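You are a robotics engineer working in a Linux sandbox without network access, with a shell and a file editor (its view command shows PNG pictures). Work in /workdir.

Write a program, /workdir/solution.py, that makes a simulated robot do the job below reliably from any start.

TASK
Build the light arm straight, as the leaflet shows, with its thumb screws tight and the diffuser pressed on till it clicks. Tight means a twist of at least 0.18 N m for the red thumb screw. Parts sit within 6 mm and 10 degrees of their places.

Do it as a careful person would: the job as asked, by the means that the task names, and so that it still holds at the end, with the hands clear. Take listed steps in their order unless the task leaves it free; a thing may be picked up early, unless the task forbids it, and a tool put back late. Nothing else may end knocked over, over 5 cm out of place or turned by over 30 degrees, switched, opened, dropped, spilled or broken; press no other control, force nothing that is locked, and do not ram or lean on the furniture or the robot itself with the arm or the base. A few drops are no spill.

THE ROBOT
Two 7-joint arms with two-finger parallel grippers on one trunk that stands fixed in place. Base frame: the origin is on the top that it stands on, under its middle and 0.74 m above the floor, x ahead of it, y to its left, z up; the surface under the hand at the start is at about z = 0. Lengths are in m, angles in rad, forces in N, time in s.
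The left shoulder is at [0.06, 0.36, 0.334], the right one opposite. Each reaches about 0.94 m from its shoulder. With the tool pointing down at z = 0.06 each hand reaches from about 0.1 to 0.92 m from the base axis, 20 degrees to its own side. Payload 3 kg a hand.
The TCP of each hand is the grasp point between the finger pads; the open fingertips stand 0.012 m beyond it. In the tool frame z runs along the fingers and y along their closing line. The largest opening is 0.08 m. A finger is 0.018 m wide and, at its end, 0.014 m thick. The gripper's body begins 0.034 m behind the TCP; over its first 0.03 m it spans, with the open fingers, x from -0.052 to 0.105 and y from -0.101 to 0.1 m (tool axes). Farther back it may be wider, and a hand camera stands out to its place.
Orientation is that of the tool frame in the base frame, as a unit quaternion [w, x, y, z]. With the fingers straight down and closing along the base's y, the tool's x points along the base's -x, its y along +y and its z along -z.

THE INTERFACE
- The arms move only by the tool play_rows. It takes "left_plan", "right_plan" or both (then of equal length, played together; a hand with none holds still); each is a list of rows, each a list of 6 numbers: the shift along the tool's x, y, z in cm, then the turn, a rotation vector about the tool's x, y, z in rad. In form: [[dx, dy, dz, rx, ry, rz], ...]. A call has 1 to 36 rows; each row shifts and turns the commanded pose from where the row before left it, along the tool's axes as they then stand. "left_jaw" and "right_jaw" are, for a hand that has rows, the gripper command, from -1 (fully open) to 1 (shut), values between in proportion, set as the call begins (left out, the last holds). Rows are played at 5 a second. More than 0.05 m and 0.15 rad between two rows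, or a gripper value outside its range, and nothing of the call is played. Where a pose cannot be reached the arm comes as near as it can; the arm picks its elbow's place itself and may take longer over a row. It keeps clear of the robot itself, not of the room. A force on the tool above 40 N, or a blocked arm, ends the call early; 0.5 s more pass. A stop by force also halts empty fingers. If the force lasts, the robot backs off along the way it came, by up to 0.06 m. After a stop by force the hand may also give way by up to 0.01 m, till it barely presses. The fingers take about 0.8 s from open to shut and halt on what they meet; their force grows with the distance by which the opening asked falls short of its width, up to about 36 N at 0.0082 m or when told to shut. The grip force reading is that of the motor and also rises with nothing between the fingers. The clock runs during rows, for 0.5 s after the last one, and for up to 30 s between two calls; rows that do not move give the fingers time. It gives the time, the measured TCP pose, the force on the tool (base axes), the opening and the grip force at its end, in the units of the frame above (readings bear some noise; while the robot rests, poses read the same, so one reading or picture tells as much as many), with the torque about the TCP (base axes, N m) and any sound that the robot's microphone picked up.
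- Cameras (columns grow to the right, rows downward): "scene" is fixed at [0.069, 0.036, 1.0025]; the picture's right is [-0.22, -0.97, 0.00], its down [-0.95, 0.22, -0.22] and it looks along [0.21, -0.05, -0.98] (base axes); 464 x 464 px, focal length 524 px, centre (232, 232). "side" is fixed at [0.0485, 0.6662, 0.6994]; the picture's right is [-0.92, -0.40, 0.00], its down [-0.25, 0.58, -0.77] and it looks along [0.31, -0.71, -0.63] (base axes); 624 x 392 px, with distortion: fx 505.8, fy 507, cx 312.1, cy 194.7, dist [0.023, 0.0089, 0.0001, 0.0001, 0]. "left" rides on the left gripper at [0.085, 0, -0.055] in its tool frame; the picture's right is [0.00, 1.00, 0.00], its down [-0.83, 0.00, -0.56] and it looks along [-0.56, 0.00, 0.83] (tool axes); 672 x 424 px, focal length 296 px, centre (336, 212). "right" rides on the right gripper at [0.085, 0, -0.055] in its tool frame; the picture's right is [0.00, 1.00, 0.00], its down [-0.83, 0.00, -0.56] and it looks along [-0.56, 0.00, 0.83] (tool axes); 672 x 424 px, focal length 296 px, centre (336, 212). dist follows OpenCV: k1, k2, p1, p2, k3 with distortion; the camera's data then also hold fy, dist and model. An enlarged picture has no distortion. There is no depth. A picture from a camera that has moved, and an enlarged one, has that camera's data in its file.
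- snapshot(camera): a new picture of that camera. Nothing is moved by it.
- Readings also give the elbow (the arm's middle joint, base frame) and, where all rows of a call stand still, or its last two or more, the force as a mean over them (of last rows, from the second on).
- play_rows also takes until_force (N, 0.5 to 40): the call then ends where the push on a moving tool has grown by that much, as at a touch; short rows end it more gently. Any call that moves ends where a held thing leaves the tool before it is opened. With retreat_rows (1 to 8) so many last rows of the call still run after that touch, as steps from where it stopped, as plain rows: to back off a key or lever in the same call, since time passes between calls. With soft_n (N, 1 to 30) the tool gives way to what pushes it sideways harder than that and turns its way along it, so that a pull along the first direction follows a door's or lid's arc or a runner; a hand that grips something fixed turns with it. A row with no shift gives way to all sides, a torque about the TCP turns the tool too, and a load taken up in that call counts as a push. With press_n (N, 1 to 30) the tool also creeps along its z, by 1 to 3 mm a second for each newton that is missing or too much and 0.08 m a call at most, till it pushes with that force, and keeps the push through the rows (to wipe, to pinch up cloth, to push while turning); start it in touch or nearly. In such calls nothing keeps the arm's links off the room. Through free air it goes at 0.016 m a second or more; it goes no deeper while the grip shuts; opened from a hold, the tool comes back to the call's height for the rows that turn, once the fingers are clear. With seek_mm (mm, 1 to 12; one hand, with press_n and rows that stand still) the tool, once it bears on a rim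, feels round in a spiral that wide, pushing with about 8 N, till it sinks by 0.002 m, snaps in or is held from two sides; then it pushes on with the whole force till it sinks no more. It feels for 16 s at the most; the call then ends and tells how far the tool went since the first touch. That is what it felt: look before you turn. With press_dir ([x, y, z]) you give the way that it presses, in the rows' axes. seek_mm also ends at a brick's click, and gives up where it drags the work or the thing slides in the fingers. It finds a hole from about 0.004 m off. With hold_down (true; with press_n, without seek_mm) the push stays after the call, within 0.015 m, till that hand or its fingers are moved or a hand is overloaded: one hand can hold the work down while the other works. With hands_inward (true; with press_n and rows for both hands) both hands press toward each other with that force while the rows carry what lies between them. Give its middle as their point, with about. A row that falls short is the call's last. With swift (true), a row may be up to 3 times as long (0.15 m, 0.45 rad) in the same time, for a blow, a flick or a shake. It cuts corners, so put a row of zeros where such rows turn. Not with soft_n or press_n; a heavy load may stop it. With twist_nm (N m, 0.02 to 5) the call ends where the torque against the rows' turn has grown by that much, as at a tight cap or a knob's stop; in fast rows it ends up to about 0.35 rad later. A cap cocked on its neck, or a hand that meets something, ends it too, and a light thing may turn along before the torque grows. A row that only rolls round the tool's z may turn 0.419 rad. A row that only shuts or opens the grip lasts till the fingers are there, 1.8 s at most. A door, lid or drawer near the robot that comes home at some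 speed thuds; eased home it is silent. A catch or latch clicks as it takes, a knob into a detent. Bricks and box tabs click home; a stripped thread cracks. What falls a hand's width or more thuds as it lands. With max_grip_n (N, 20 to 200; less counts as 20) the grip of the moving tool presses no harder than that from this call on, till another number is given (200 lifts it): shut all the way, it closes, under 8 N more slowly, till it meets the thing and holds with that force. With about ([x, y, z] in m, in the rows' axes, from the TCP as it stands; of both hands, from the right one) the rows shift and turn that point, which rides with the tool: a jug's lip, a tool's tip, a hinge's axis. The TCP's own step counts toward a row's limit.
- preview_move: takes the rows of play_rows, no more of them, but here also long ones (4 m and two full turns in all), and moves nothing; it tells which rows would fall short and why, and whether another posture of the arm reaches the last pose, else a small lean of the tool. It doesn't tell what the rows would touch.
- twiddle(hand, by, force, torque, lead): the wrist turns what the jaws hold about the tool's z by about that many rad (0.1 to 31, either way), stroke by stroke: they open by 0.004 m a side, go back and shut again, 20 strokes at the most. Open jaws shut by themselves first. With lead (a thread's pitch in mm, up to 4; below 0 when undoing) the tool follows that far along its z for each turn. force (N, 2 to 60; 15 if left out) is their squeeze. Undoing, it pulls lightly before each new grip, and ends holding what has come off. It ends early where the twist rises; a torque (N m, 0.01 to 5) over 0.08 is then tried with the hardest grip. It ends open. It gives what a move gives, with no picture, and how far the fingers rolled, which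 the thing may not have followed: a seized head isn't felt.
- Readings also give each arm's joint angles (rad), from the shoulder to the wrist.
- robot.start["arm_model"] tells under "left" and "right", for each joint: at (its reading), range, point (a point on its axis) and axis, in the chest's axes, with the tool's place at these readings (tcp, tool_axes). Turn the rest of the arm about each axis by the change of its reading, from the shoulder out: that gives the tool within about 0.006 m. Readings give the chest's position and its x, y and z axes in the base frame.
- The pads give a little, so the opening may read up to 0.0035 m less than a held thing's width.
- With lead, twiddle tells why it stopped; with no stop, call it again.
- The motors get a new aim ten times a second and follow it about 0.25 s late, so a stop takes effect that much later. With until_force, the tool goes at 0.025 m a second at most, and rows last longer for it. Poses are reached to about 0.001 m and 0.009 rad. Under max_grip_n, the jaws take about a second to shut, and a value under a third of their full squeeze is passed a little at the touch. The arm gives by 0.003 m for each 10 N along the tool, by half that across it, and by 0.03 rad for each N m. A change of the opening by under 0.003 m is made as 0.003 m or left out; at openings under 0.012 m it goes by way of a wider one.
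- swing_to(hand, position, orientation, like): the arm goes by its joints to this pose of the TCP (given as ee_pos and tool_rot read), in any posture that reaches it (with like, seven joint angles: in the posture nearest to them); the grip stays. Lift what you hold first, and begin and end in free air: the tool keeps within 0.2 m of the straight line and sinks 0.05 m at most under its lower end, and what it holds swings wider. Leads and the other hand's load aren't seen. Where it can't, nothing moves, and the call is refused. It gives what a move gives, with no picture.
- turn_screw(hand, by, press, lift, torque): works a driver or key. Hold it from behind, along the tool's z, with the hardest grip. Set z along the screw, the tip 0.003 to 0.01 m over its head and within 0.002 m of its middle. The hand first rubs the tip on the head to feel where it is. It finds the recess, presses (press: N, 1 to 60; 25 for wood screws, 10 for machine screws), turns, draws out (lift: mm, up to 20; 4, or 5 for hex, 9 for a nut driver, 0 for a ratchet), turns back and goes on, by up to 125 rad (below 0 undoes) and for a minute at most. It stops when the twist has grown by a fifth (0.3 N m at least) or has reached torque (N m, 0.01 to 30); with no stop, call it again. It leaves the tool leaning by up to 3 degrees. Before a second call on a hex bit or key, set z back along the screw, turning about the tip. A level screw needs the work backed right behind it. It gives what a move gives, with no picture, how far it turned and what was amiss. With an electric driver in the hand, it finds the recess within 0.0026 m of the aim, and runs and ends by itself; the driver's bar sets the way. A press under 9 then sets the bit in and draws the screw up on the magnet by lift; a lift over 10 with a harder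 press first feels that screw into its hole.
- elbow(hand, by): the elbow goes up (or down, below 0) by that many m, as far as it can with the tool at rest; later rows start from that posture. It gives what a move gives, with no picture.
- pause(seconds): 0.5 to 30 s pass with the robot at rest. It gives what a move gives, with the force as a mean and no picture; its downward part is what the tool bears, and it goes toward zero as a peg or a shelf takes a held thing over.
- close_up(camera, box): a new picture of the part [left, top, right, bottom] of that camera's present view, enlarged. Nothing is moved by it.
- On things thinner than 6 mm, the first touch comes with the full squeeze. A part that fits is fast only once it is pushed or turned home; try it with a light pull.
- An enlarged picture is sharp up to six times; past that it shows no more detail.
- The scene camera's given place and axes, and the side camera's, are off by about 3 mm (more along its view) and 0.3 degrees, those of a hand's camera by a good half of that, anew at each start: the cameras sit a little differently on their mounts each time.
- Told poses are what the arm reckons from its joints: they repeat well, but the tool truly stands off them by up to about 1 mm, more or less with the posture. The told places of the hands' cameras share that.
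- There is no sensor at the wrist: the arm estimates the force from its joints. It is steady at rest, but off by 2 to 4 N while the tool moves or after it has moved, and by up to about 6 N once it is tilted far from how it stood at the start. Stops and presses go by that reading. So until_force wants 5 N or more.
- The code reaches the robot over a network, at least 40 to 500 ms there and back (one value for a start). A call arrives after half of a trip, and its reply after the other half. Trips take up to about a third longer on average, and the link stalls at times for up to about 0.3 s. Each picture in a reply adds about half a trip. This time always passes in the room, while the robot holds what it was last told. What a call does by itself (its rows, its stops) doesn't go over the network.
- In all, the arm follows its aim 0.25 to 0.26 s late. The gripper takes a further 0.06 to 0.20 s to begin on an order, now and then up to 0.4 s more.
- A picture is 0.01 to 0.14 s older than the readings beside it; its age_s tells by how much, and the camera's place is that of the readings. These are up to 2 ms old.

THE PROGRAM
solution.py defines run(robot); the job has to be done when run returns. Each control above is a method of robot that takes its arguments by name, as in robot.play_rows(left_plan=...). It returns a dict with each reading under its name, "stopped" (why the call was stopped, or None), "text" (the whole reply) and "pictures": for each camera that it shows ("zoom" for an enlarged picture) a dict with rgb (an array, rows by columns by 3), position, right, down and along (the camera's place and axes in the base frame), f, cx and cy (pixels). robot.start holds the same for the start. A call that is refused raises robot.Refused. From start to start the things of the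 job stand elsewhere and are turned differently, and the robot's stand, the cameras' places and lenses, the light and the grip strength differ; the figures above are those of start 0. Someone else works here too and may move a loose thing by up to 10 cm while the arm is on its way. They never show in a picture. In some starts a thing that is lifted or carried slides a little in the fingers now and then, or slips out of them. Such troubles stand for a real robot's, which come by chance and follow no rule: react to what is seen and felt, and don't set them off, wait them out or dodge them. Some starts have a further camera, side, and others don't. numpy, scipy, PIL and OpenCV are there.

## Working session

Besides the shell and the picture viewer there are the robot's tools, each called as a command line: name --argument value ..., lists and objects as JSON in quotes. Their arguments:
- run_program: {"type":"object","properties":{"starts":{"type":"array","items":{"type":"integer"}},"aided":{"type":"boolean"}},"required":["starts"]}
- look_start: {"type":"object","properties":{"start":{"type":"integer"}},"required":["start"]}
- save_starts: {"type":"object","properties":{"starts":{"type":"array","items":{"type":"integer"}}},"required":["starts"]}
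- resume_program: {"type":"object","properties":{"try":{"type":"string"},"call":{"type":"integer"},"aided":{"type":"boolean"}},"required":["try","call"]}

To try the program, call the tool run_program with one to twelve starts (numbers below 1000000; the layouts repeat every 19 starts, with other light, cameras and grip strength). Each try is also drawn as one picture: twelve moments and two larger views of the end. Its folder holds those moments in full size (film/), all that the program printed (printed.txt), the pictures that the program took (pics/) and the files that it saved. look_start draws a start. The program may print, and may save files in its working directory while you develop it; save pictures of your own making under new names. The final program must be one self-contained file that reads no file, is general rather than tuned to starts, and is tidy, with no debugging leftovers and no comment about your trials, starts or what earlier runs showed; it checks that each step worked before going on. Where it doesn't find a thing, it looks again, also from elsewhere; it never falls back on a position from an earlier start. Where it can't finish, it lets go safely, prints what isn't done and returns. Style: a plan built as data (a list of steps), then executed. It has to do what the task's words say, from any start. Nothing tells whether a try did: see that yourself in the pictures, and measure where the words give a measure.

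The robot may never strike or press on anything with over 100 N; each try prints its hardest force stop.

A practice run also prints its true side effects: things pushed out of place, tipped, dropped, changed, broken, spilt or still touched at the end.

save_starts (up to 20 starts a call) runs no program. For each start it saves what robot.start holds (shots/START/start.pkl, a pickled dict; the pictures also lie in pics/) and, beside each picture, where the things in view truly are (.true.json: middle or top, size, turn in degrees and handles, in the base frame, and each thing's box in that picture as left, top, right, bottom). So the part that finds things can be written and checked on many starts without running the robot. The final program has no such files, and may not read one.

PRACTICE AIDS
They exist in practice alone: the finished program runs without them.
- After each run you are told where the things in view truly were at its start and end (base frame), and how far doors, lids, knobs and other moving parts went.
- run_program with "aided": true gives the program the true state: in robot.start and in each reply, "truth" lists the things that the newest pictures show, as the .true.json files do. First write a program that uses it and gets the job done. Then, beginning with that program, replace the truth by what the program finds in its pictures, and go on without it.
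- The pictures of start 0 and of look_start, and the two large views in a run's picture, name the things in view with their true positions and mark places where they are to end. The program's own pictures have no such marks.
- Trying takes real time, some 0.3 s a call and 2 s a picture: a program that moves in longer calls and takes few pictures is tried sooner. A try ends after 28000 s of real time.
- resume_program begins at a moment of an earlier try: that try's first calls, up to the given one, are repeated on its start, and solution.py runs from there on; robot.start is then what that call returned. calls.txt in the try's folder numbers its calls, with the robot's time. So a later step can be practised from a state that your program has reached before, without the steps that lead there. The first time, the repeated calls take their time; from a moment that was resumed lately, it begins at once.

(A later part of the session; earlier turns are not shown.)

View /workdir/tmp/a.png

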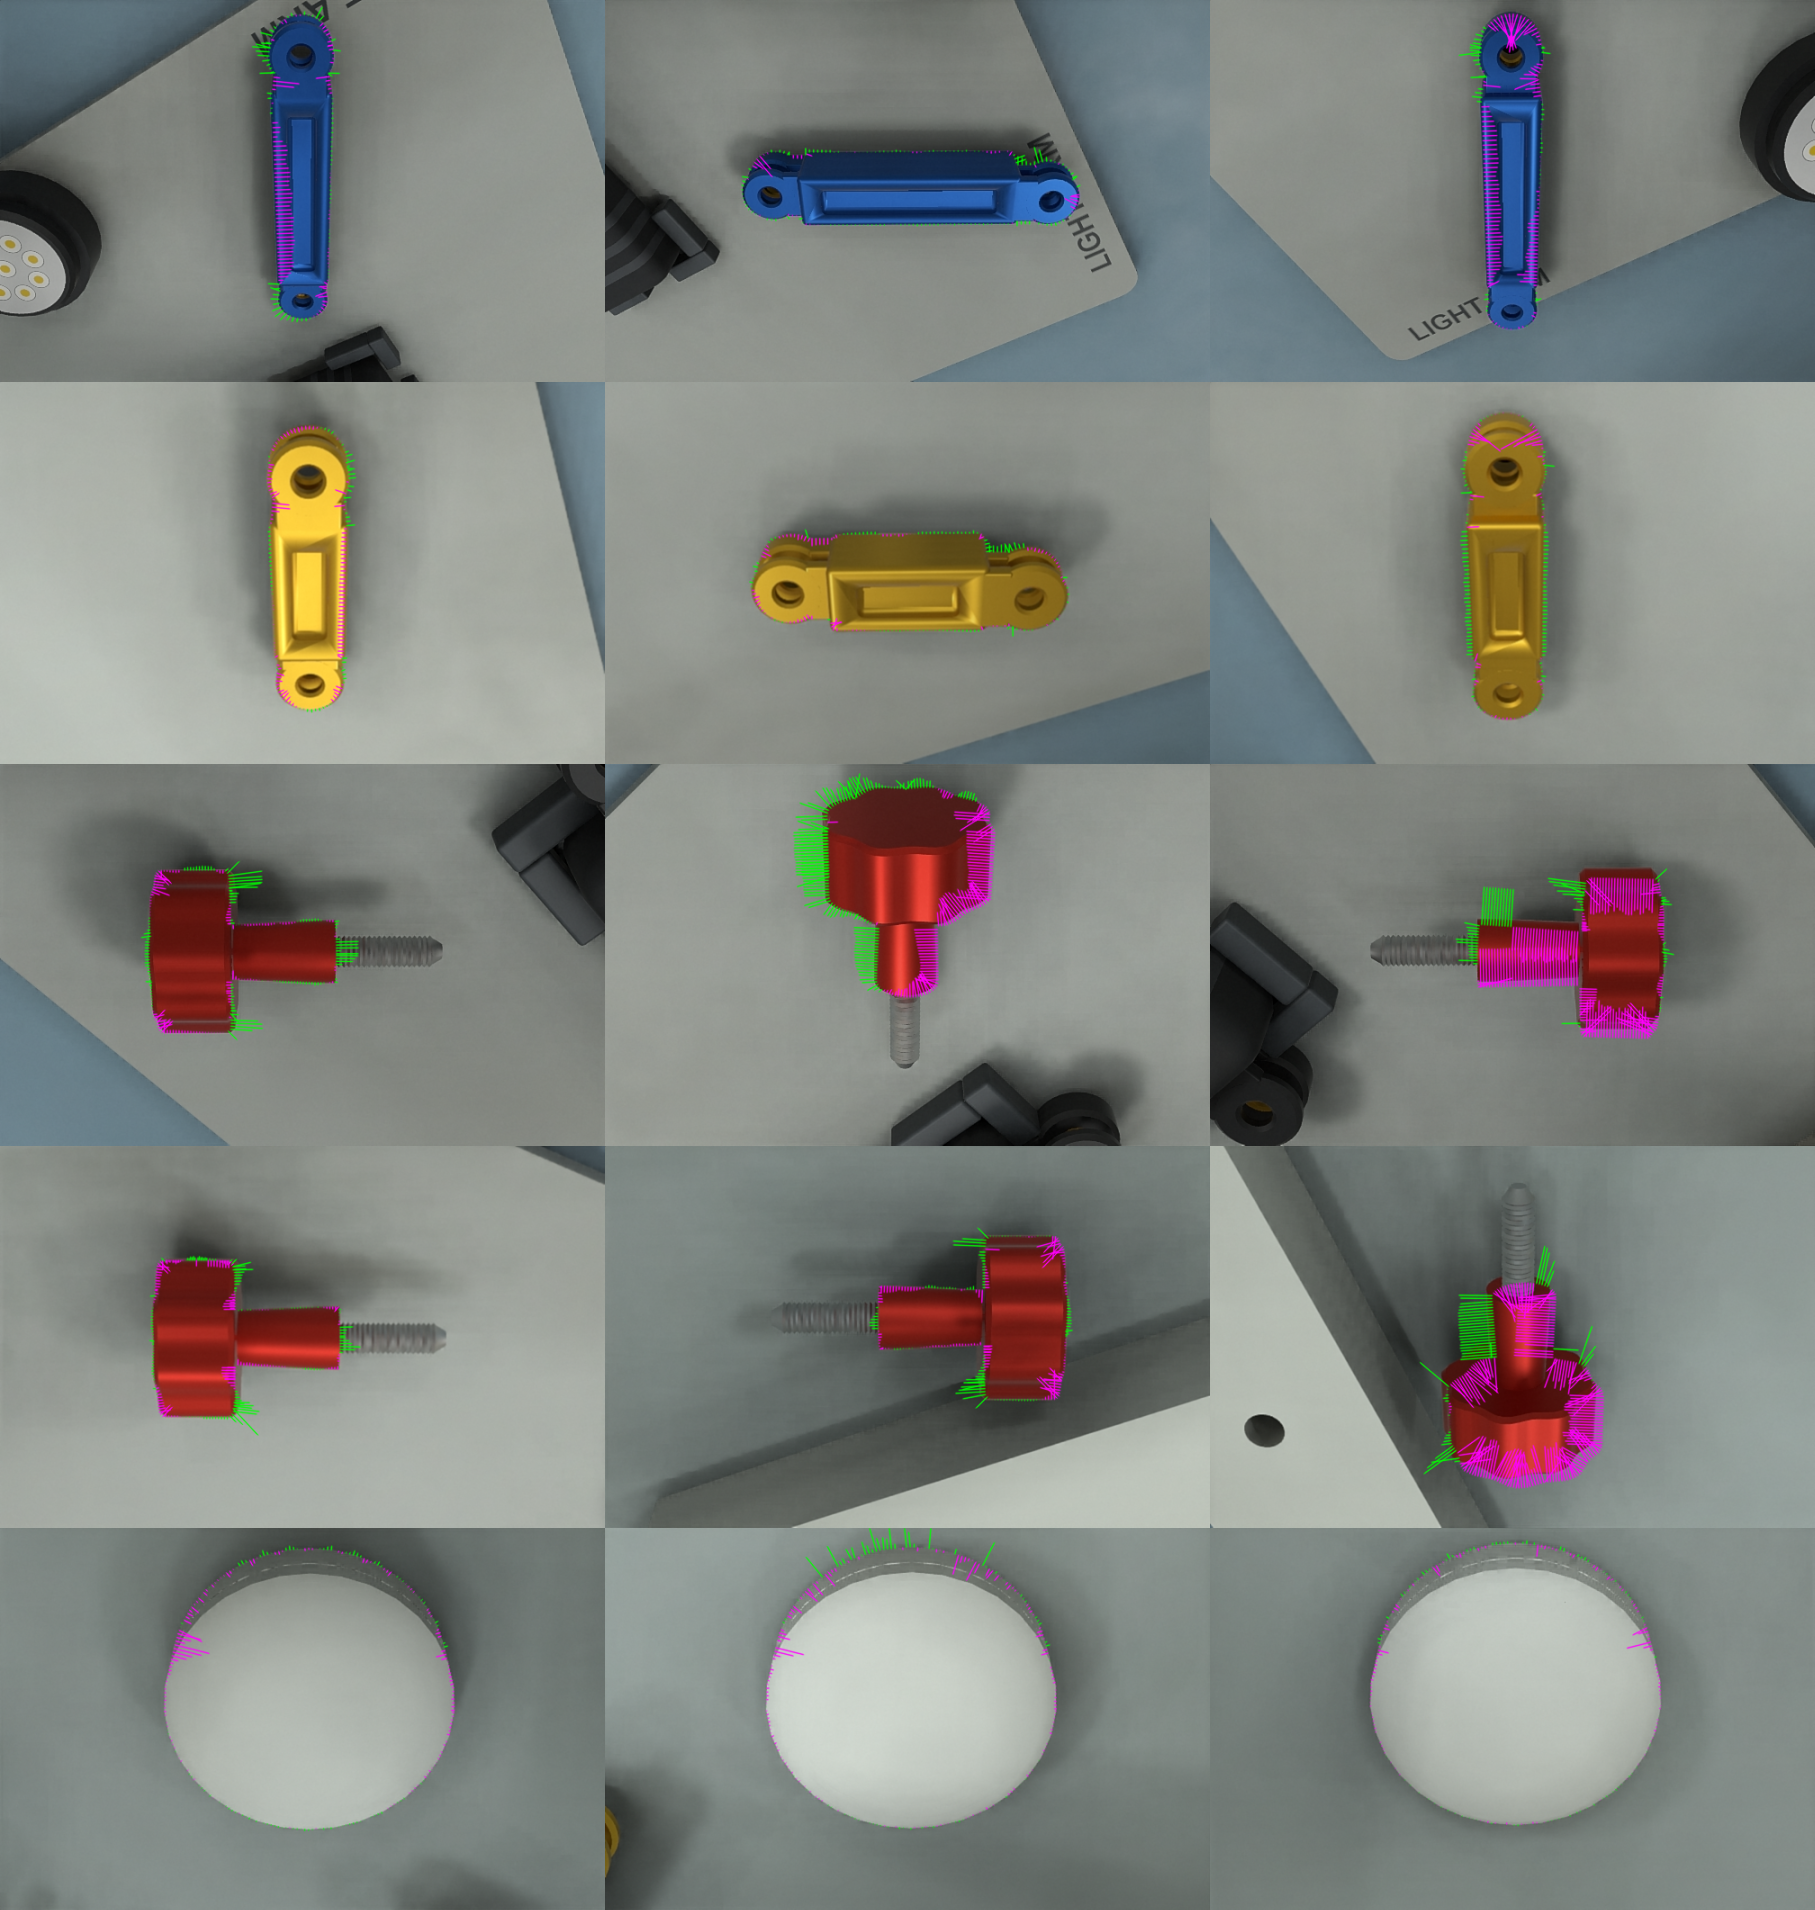

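```bash
cd /workdir && ls && cat mk.sh && cat src/head.py src/kin.py src/shapes.py
```

```text
bundle.py
dev.py
mk.sh
mont.py
pics
runs
shots
solution.py
src
start0
t1.py
t2.py
tmp
#!/bin/bash
# usage: mk.sh extra-files...
cd /workdir; cat src/head.py src/kin.py src/shapes.py src/vision.py src/world.py src/arms.py src/eyes.py $(for f in "$@"; do echo src/$f.py; done) > solution.py; python3 -c "import ast;ast.parse(open('solution.py').read())" && wc -l solution.py
from dataclasses import dataclass, field
from functools import cached_property, lru_cache

import cv2
import numpy as np
from scipy.spatial import ConvexHull, cKDTree
from scipy.spatial.transform import Rotation

# ---------------------------------------------------------------- geometry
HANDS = ("left", "right")
UP = np.array([0.0, 0.0, 1.0])


def unit(v):
    v = np.asarray(v, float)
    return v / np.maximum(np.linalg.norm(v, axis=-1, keepdims=True), 1e-12)


def rot(v):
    return Rotation.from_rotvec(v).as_matrix()


def rotvec(R):
    return Rotation.from_matrix(R).as_rotvec()


def pose(p=(0, 0, 0), R=np.eye(3)):
    T = np.eye(4)
    T[:3, :3], T[:3, 3] = R, p
    return T


def turn(x=0.0, y=0.0, z=0.0):
    return pose(R=rot([x, y, z]))


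def inv(T):
    return pose(-T[:3, :3].T @ T[:3, 3], T[:3, :3].T)


def apply(T, P):
    return np.asarray(P, float) @ T[:3, :3].T + T[:3, 3]


def moved(T, d):
    return pose(d) @ T


def yaw_of(T):
    return np.arctan2(T[1, 0], T[0, 0])


def wrap(a):
    return (a + np.pi) % (2 * np.pi) - np.pi


def gap(A, B):
    """Distance and angle between two poses."""
    return np.linalg.norm(A[:3, 3] - B[:3, 3]), np.linalg.norm(rotvec(A[:3, :3].T @ B[:3, :3]))


def frame(p, z, x):
    """The pose at p with this z axis and its x axis as near to x as can be."""
    z = unit(z)
    x = unit(np.asarray(x, float) - np.dot(x, z) * z)
    return pose(p, np.column_stack([x, np.cross(z, x), z]))


def tool_down(p, heading):
    """Fingers straight down, the hand's camera looking along this heading."""
    return frame(p, -UP, [-np.cos(heading), -np.sin(heading), 0])


# ---------------------------------------------------------------- kinematics
# The left arm is the mirror image of the right one.
DH_A = (0, 0, 0, 0.0825, -0.0825, 0, 0.088)
DH_D = (0.333, 0, 0.316, 0, 0.384, 0, 0)
DH_TWIST = np.pi / 2 * np.array([0, -1, 1, 1, -1, 1, 1])
JOINT_SIGN = np.array([1, 1, 1, -1, 1, -1, 1])
JOINT_ZERO = np.array([0, 0, 0, 0, 0, np.pi, np.pi / 4])
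JOINT_LOW = np.array([-2.862, -1.727, -2.862, 0.105, -2.862, -0.575, -3.647])
JOINT_HIGH = np.array([2.862, 1.727, 2.862, 3.036, 2.862, 3.124, 2.076])
ARM_BASE = pose([0.06, -0.36, 0.001])
FLANGE = pose([0, 0, 0.207]) @ turn(z=3 * np.pi / 4)
MIRROR = np.diag([1.0, -1.0, 1.0, 1.0])


def joint_frame(i, angle):
    c, s = np.cos(angle), np.sin(angle)
    ca, sa = np.cos(DH_TWIST[i]), np.sin(DH_TWIST[i])
    T = np.zeros((len(angle), 4, 4))
    T[:, 0, 0], T[:, 0, 1], T[:, 0, 3] = c, -s, DH_A[i]
    T[:, 1, 0], T[:, 1, 1], T[:, 1, 2], T[:, 1, 3] = s * ca, c * ca, -sa, -sa * DH_D[i]
    T[:, 2, 0], T[:, 2, 1], T[:, 2, 2], T[:, 2, 3] = s * sa, c * sa, ca, ca * DH_D[i]
    T[:, 3, 3] = 1
    return T


def link_frames(hand, q):
    """Frames of the base, the seven links and the tool for each row of q."""
    angle = np.atleast_2d(q) * JOINT_SIGN + JOINT_ZERO
    frames = [np.broadcast_to(ARM_BASE, (len(angle), 4, 4))]
    for i in range(7):
        frames.append(frames[-1] @ joint_frame(i, angle[:, i]))
    frames = np.stack(frames + [frames[-1] @ FLANGE], 1)
    if hand == "left":
        frames = MIRROR @ frames
        frames[:, 8] = frames[:, 8] @ MIRROR
    return frames


def tool_at(hand, q):
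    return link_frames(hand, q)[0, 8]


def postures(hand, T, last_joint=None):
    """All joint vectors (elbow bent the usual way) that put the tool at T."""
    if hand == "left":
        T = MIRROR @ T @ MIRROR
    if last_joint is None:
        last_joint = np.arange(JOINT_LOW[6], JOINT_HIGH[6], 0.03)
    a7 = np.tile(last_joint + JOINT_ZERO[6], 2)
    branch = np.repeat([1.0, -1.0], len(last_joint))
    F6 = inv(ARM_BASE) @ T @ inv(FLANGE) @ np.linalg.inv(joint_frame(6, a7))
    to_shoulder = np.einsum("nji,nj->ni", F6[:, :3, :3], [0, 0, DH_D[0]] - F6[:, :3, 3])
    upper, fore = np.hypot(DH_D[2], DH_A[3]), np.hypot(DH_D[4], DH_A[3])
    with np.errstate(invalid="ignore"):
        inner = np.arccos((upper ** 2 + fore ** 2 - (to_shoulder ** 2).sum(1)) / (2 * upper * fore))
        a4 = inner + np.arctan2(DH_D[2], DH_A[3]) + np.arctan2(DH_D[4], DH_A[3]) - 2 * np.pi
        across = DH_A[3] * (1 - np.cos(a4)) - DH_D[2] * np.sin(a4)
        along = DH_A[3] * np.sin(a4) - DH_D[2] * np.cos(a4) - DH_D[4]
        x, y, z = to_shoulder.T
        a6 = np.arctan2(x, y) + branch * np.arccos(along / np.hypot(x, y))
    a5 = np.arctan2(z / across, (x * np.cos(a6) - y * np.sin(a6)) / across)
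    ok = np.isfinite(a6)
    F6, a4, a5, a6, a7 = F6[ok], a4[ok], a5[ok], a6[ok], a7[ok]
    lower = joint_frame(3, a4) @ joint_frame(4, a5) @ joint_frame(5, a6)
    R3 = F6[:, :3, :3] @ lower[:, :3, :3].transpose(0, 2, 1)
    found = []
    for s in (1, -1):
        a1 = np.arctan2(s * R3[:, 1, 2], s * R3[:, 0, 2])
        a2 = s * np.arccos(np.clip(R3[:, 2, 2], -1, 1))
        a3 = np.arctan2(s * R3[:, 2, 1], -s * R3[:, 2, 0])
        found.append((np.column_stack([a1, a2, a3, a4, a5, a6, a7]) - JOINT_ZERO) * JOINT_SIGN)
    middle = (JOINT_LOW + JOINT_HIGH) / 2
    q = middle + wrap(np.vstack(found) - middle)
    return q[((q > JOINT_LOW) & (q < JOINT_HIGH)).all(1)]


# ---------------------------------------------------------------- shapes (given in mm)
MM = 0.001
COMPASS = unit(np.mgrid[-1:2, -1:2, -1:2].reshape(3, -1).T)


class Solid:
    """A convex piece of something."""

    def __init__(self, corners):
        self.corners = np.asarray(corners, float)

    @cached_property
    def hull(self):
        return ConvexHull(self.corners)

    @cached_property
    def planes(self):
        return np.unique(self.hull.equations.round(6), axis=0)

    def distance(self, P):
        return (P @ self.planes[:, :3].T + self.planes[:, 3]).max(-1)

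    def hides(self, eye, P, margin=0.0):
        """Whether the piece, grown by the margin, lies between the eye and each of the points."""
        height = self.planes[:, :3] @ eye + self.planes[:, 3] - margin
        slope = (P - eye) @ self.planes[:, :3].T
        t = -height / np.where(np.abs(slope) < 1e-12, 1e-12, slope)
        enter = np.where(slope < 0, t, 0).max(1)
        return enter < np.minimum(np.where(slope >= 0, t, 1).min(1), 0.998)


def skin(solids, step):
    """Points about a step apart all over the surface of these pieces."""
    points = []
    for solid in solids:
        for triangle in solid.corners[solid.hull.simplices]:
            n = int(np.linalg.norm(triangle - triangle[[1, 2, 0]], axis=1).max() / step * 2) + 1
            a, b = np.triu_indices(n + 1)
            points.append(np.column_stack([a, b - a, n - b]) / n @ triangle)
    points = np.vstack(points)
    points = points[np.argsort(-np.linalg.norm(points - points.mean(0), axis=1))]
    return points[np.unique(np.round(points / step), axis=0, return_index=True)[1]]


def lathe(profile, x=0.0, y=0.0, sides=32):
    """A round piece from (radius, height) pairs."""
    a = np.arange(sides) * 2 * np.pi / sides
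    return Solid([[(x + r * np.cos(t)) * MM, (y + r * np.sin(t)) * MM, z * MM] for r, z in profile for t in a])


def disc(r, z0, z1, bevel, x=0.0, y=0.0, sides=32):
    return lathe([(r - bevel, z0), (r, z0 + bevel), (r, z1 - bevel), (r - bevel, z1)], x, y, sides)


def block(xs, ys, zs, radius=0.0):
    """A box with rounded edges."""
    ways = unit([[0, 0, 1], [0, 1, 0], [1, 0, 0], [0, 1, 1], [1, 0, 1], [1, 1, 0], [1, 1, 1]])
    corners = [np.array([sorted(xs)[i], sorted(ys)[j], sorted(zs)[k]])
               + (2 * np.array([i, j, k]) - 1) * radius * (way - 1)
               for i in (0, 1) for j in (0, 1) for k in (0, 1) for way in ways]
    return Solid(np.unique(corners, axis=0) * MM)


def prongs(x, toward, levels):
    """Round hinge prongs at x, whose necks run 9.5 mm toward the part's body."""
    return [piece for z0, z1 in levels for piece in (
        disc(8, z0, z1, 0.8, x), block((x + 3 * toward, x + 9.5 * toward), (-6.6, 6.6), (z0, z1), 0.4))]


PLUG_LEVELS = ((7.3, 10.3), (13.9, 17.4))
FORK_LEVELS = ((0, 7.0), (10.6, 13.6))


class Kind:
    """A sort of thing: its pieces by colour, the axes that can point up when it lies, and its hinge holes."""

    def __init__(self, name, layers, ups=(UP,), plug=None, fork=None):
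        self.name, self.layers, self.ups, self.plug, self.fork = name, layers, unit(ups), plug, fork
        self.solids = [piece for pieces in layers.values() for piece in pieces]
        self.corners = np.vstack([piece.corners for piece in self.solids])
        self.middle = (self.corners.min(0) + self.corners.max(0)) / 2
        self.radius = np.linalg.norm(self.corners - self.middle, axis=1).max()

    @cached_property
    def points(self):
        return skin(self.solids, 2.5 * MM)

    @cached_property
    def extremes(self):
        return self.corners[np.unique((self.corners @ COMPASS.T).argmax(0))]

    def lying(self, up, yaw, place):
        """Its pose with that axis up and its middle over a place on the ground."""
        T = turn(z=yaw) @ inv(frame([0, 0, 0], up, [0, 1, 0] if abs(up[0]) > 0.5 else [1, 0, 0]))
        middle = apply(T, self.middle)
        return moved(T, place - np.array([middle[0], middle[1], (self.corners @ up).min()]))


@dataclass(eq=False)
class Thing:
    kind: Kind
    T: np.ndarray

    @property
    def middle(self):
        return apply(self.T, self.kind.middle)

    @property
    def points(self):
        return apply(self.T, self.kind.points)

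    @property
    def solids(self):
        return [(piece, self.T) for piece in self.kind.solids]

    def distance(self, P):
        P = apply(inv(self.T), P)
        return np.min([piece.distance(P) for piece in self.kind.solids], axis=0)


def arm_kind(name, colour, half):
    pieces = [block((9 - half, half - 9), (-8, 8), (0, 17.4), 1.0)]
    pieces += prongs(-half, 1, PLUG_LEVELS) + prongs(half, -1, FORK_LEVELS)
    return Kind(name, {colour: pieces}, (UP, (0, 1, 0), (0, -1, 0), -UP), -half * MM, half * MM)


# Arms: origin under the middle, x toward the fork with the nut. Lamp: under its middle, x away from its prongs.
# Grip: under its hinge hole, x along the finished light arm. Screw: on top of its knob, z up when it stands.
BLUE = arm_kind("long blue arm", "blue", 40)
GOLD = arm_kind("short gold arm", "gold", 26)
LAMP = Kind("video lamp", {
    "dark": [lathe([(21.8, 0), (23, 1.2), (23, 14)]), lathe([(20, 14), (20, 18.8), (18.8, 20)]),
             block((-28, -20), (-8, 8), (0, 14), 0.5), block((-31, -25.5), (-8, 8), (0, 17.4), 1.0)]
    + prongs(-40, 1, PLUG_LEVELS),
    "white": [lathe([(17.5, 19.9), (17.5, 20.1)])]}, (UP, -UP), plug=-40 * MM)
SCREW = Kind("red thumb screw", {
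    "red": [disc(11.3, -12, 0, 0.7), lathe([(4.3, -12), (5, -28)], sides=24)]
    + [disc(3.5, -12, 0, 0.7, 9 * np.cos(a), 9 * np.sin(a), 16) for a in np.arange(8) * np.pi / 4],
    None: [lathe([(2.5, -28), (2.5, -43), (1.3, -45)], sides=12)]}, ((1, 0, 0), (0.95, 0, 0.31), -UP))
DIFFUSER = Kind("white diffuser", {
    "white": [lathe([(24, 0), (24, 11.6), (20, 13.6), (14, 15), (7, 15.8), (0.1, 16)])]}, (UP, -UP))
CRADLE = [piece for s in (1, -1) for piece in (
    block((-27, -8), (16.5 * s, 22.5 * s), (0, 6), 0.6), block((-8.5, -2.5), (7 * s, 22.5 * s), (0, 6), 0.6),
    block((-114, -95), (16.5 * s, 22.5 * s), (0, 6), 0.6), block((-119.5, -113.5), (7 * s, 22.5 * s), (0, 6), 0.6))]
GRIP = Kind("hand grip", {"dark": [block((-113, -9), (-16, 16), (0, 22), 4.0)] + prongs(0, -1, FORK_LEVELS) + CRADLE},
            fork=0.0)
HOLDER = Kind("screw holder", {"white": [block((81.5, 205.5), (50, 86), (0, 22))]})
BOARD = Kind("board", {"grey": [block((-206.5, 333.5), (-140, 100), (-8, 0))]})
BOARD_TOP = 8 * MM
# The leaflet: origin at the middle of its lower edge, x away from the robot.
LEAFLET = Kind("leaflet", {"grey": [Solid([[x * MM, y * MM, z * MM] for y in (-210, 210)
                                           for x, z in ((0, 2), (3, 0), (139, 265), (142, 263))])]})
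KNOB, SCREW_LENGTH, JOINT_HEIGHT = 12 * MM, 45 * MM, 17.4 * MM

HAND_BODY = [Solid([[x * MM, y * s * MM, z * MM] for s in (1, -1) for x, y, z in (
                (-15, 100, -34), (15, 100, -34), (-20, 103, -42), (20, 103, -42), (-22, 102, -108), (22, 102, -108))]),
             block((-52, -20), (-20, 20), (-86, -45)), lathe([(46, -94), (46, -160)], sides=12),
             Solid(block((-14, 14), (-15, 15), (-28, 1)).corners @ rot([0, -0.597, 0]).T + [0.085, 0, -0.055]),
             block((20, 85), (-7, 7), (-104, -66))]


def finger(s):
    """Pad and shank of one finger, with the pad's face at y = 0."""
    pad = [(x * t, y, z) for t in (1, -1) for y in (0, 14.2) for x, z in ((8.8, -6.6), (8.8, 8.5), (6, 12))]
    shank = [(x * t, y, z) for t in (1, -1) for x, y, z in (
        (8.8, 7, -6), (8.8, 16, -6), (10.5, 26, -22), (10.5, 26, -34), (10.5, 10, -34), (10.5, 10, -22))]
    return [Solid(np.array(corners) * [MM, s * MM, MM]) for corners in (pad, shank)]


FINGERS = {s: finger(s) for s in (1, -1)}
FINGER_POINTS = {s: skin(FINGERS[s], 3 * MM) for s in (1, -1)}
BODY_POINTS = skin(HAND_BODY, 8 * MM)


def pads(opening):
    """The hand's two dark pads, behind what hides them and their uneven inner faces."""
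    covers, dark = [], []
    for s in (1, -1):
        y = opening / MM / 2
        covers += [block((-11, 11), (s * (y - 2), s * (y + 2)), (-8, 13)), block((-10, 10), (s * (y + 7.5), s * (y + 16)), (-14, -6))]
        dark.append(Solid([[x * MM, s * (y + side) * MM, z * MM] for side in (0, 9.7)
                           for x, z in ((8.8, -6.6), (8.8, 9.5), (6, 12), (-8.8, 9.5), (-8.8, -6.6))]))
    return Kind("pads", {None: covers, "dark": dark})


def hand_solids(T, opening):
    """The hand as (piece, pose) pairs, fingers first."""
    return ([(piece, T @ pose([0, s * opening / 2, 0])) for s in (1, -1) for piece in FINGERS[s]]
            + [(piece, T) for piece in HAND_BODY])


def hand_points(T, opening):
    return apply(T, np.vstack([FINGER_POINTS[s] + [0, s * opening / 2, 0] for s in (1, -1)] + [BODY_POINTS]))


def hand_distance(T, opening, P):
    """How near the hand at T comes to these points (0.03 m at most)."""
    P = apply(inv(T), P)
    P = P[(np.abs(P - [0.025, 0, -0.07]) < [0.11, 0.135, 0.115]).all(1)]
    if not len(P):
        return 0.03
    return min(0.03, *(piece.distance(P - at[:3, 3]).min() for piece, at in hand_solids(np.eye(4), opening)))


# Balls that cover the arm: link (8 is the tool), radius, first and last centre, number.
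BALL_ROWS = (
    (0, 78, (-75, 0, 50), (0, 0, 60), 2), (0, 62, (0, 0, 130), (0, 0, 130), 1),
    (1, 60, (0, 0, -150), (0, -45, -70), 2), (1, 58, (0, -72, 0), (0, 0, 0), 2),
    (2, 58, (0, 0, 72), (0, 0, 72), 1), (2, 60, (0, -70, 45), (0, -190, 0), 3),
    (3, 60, (0, 0, -80), (82, 55, 0), 3), (4, 58, (0, 0, 55), (-82, 85, 0), 3),
    (5, 60, (0, 0, -225), (0, 35, -180), 2), (5, 42, (0, 70, -135), (0, 85, -50), 3),
    (5, 52, (0, 76, 0), (0, 76, 0), 1), (6, 54, (0, 0, 5), (44, 0, 0), 2),
    (6, 50, (88, 45, 0), (88, -25, 0), 3), (7, 50, (0, 0, 80), (0, 0, 80), 1),
    (7, 30, (42, 42, 83), (58, 58, 85), 2),
    (8, 30, (0, -80, -58), (0, 80, -58), 5), (8, 30, (0, -80, -88), (0, 80, -88), 5),
    (8, 28, (-35, 0, -65), (-35, 0, -65), 1), (8, 24, (92, 0, -66), (55, 0, -85), 2),
    (8, 22, (0, -45, -22), (0, 45, -22), 4), (8, 16, (0, -42, 0), (0, 42, 0), 5))
BALL_LINK = np.array([row[0] for row in BALL_ROWS for _ in range(row[4])])
BALL_RADIUS = np.array([row[1] for row in BALL_ROWS for _ in range(row[4])]) * MM
BALL_CENTRE = np.vstack([np.linspace(*row[2:]) for row in BALL_ROWS]) * MM


def balls(frames):
    own = frames[:, BALL_LINK]
    return np.einsum("nbij,bj->nbi", own[..., :3, :3], BALL_CENTRE) + own[..., :3, 3]


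def box_distance(P, low, high):
    out = np.maximum(np.asarray(low) - P, P - high)
    return np.linalg.norm(np.maximum(out, 0), axis=-1) + np.minimum(out.max(-1), 0)


BALLS = {radius: Solid(radius * 1.1 * COMPASS) for radius in BALL_RADIUS}


def link_solids(hand, q):
    """The arm without its hand as (piece, pose) pairs."""
    return [(BALLS[radius], pose(centre)) for link, radius, centre
            in zip(BALL_LINK, BALL_RADIUS, balls(link_frames(hand, q))[0]) if link < 8]
```

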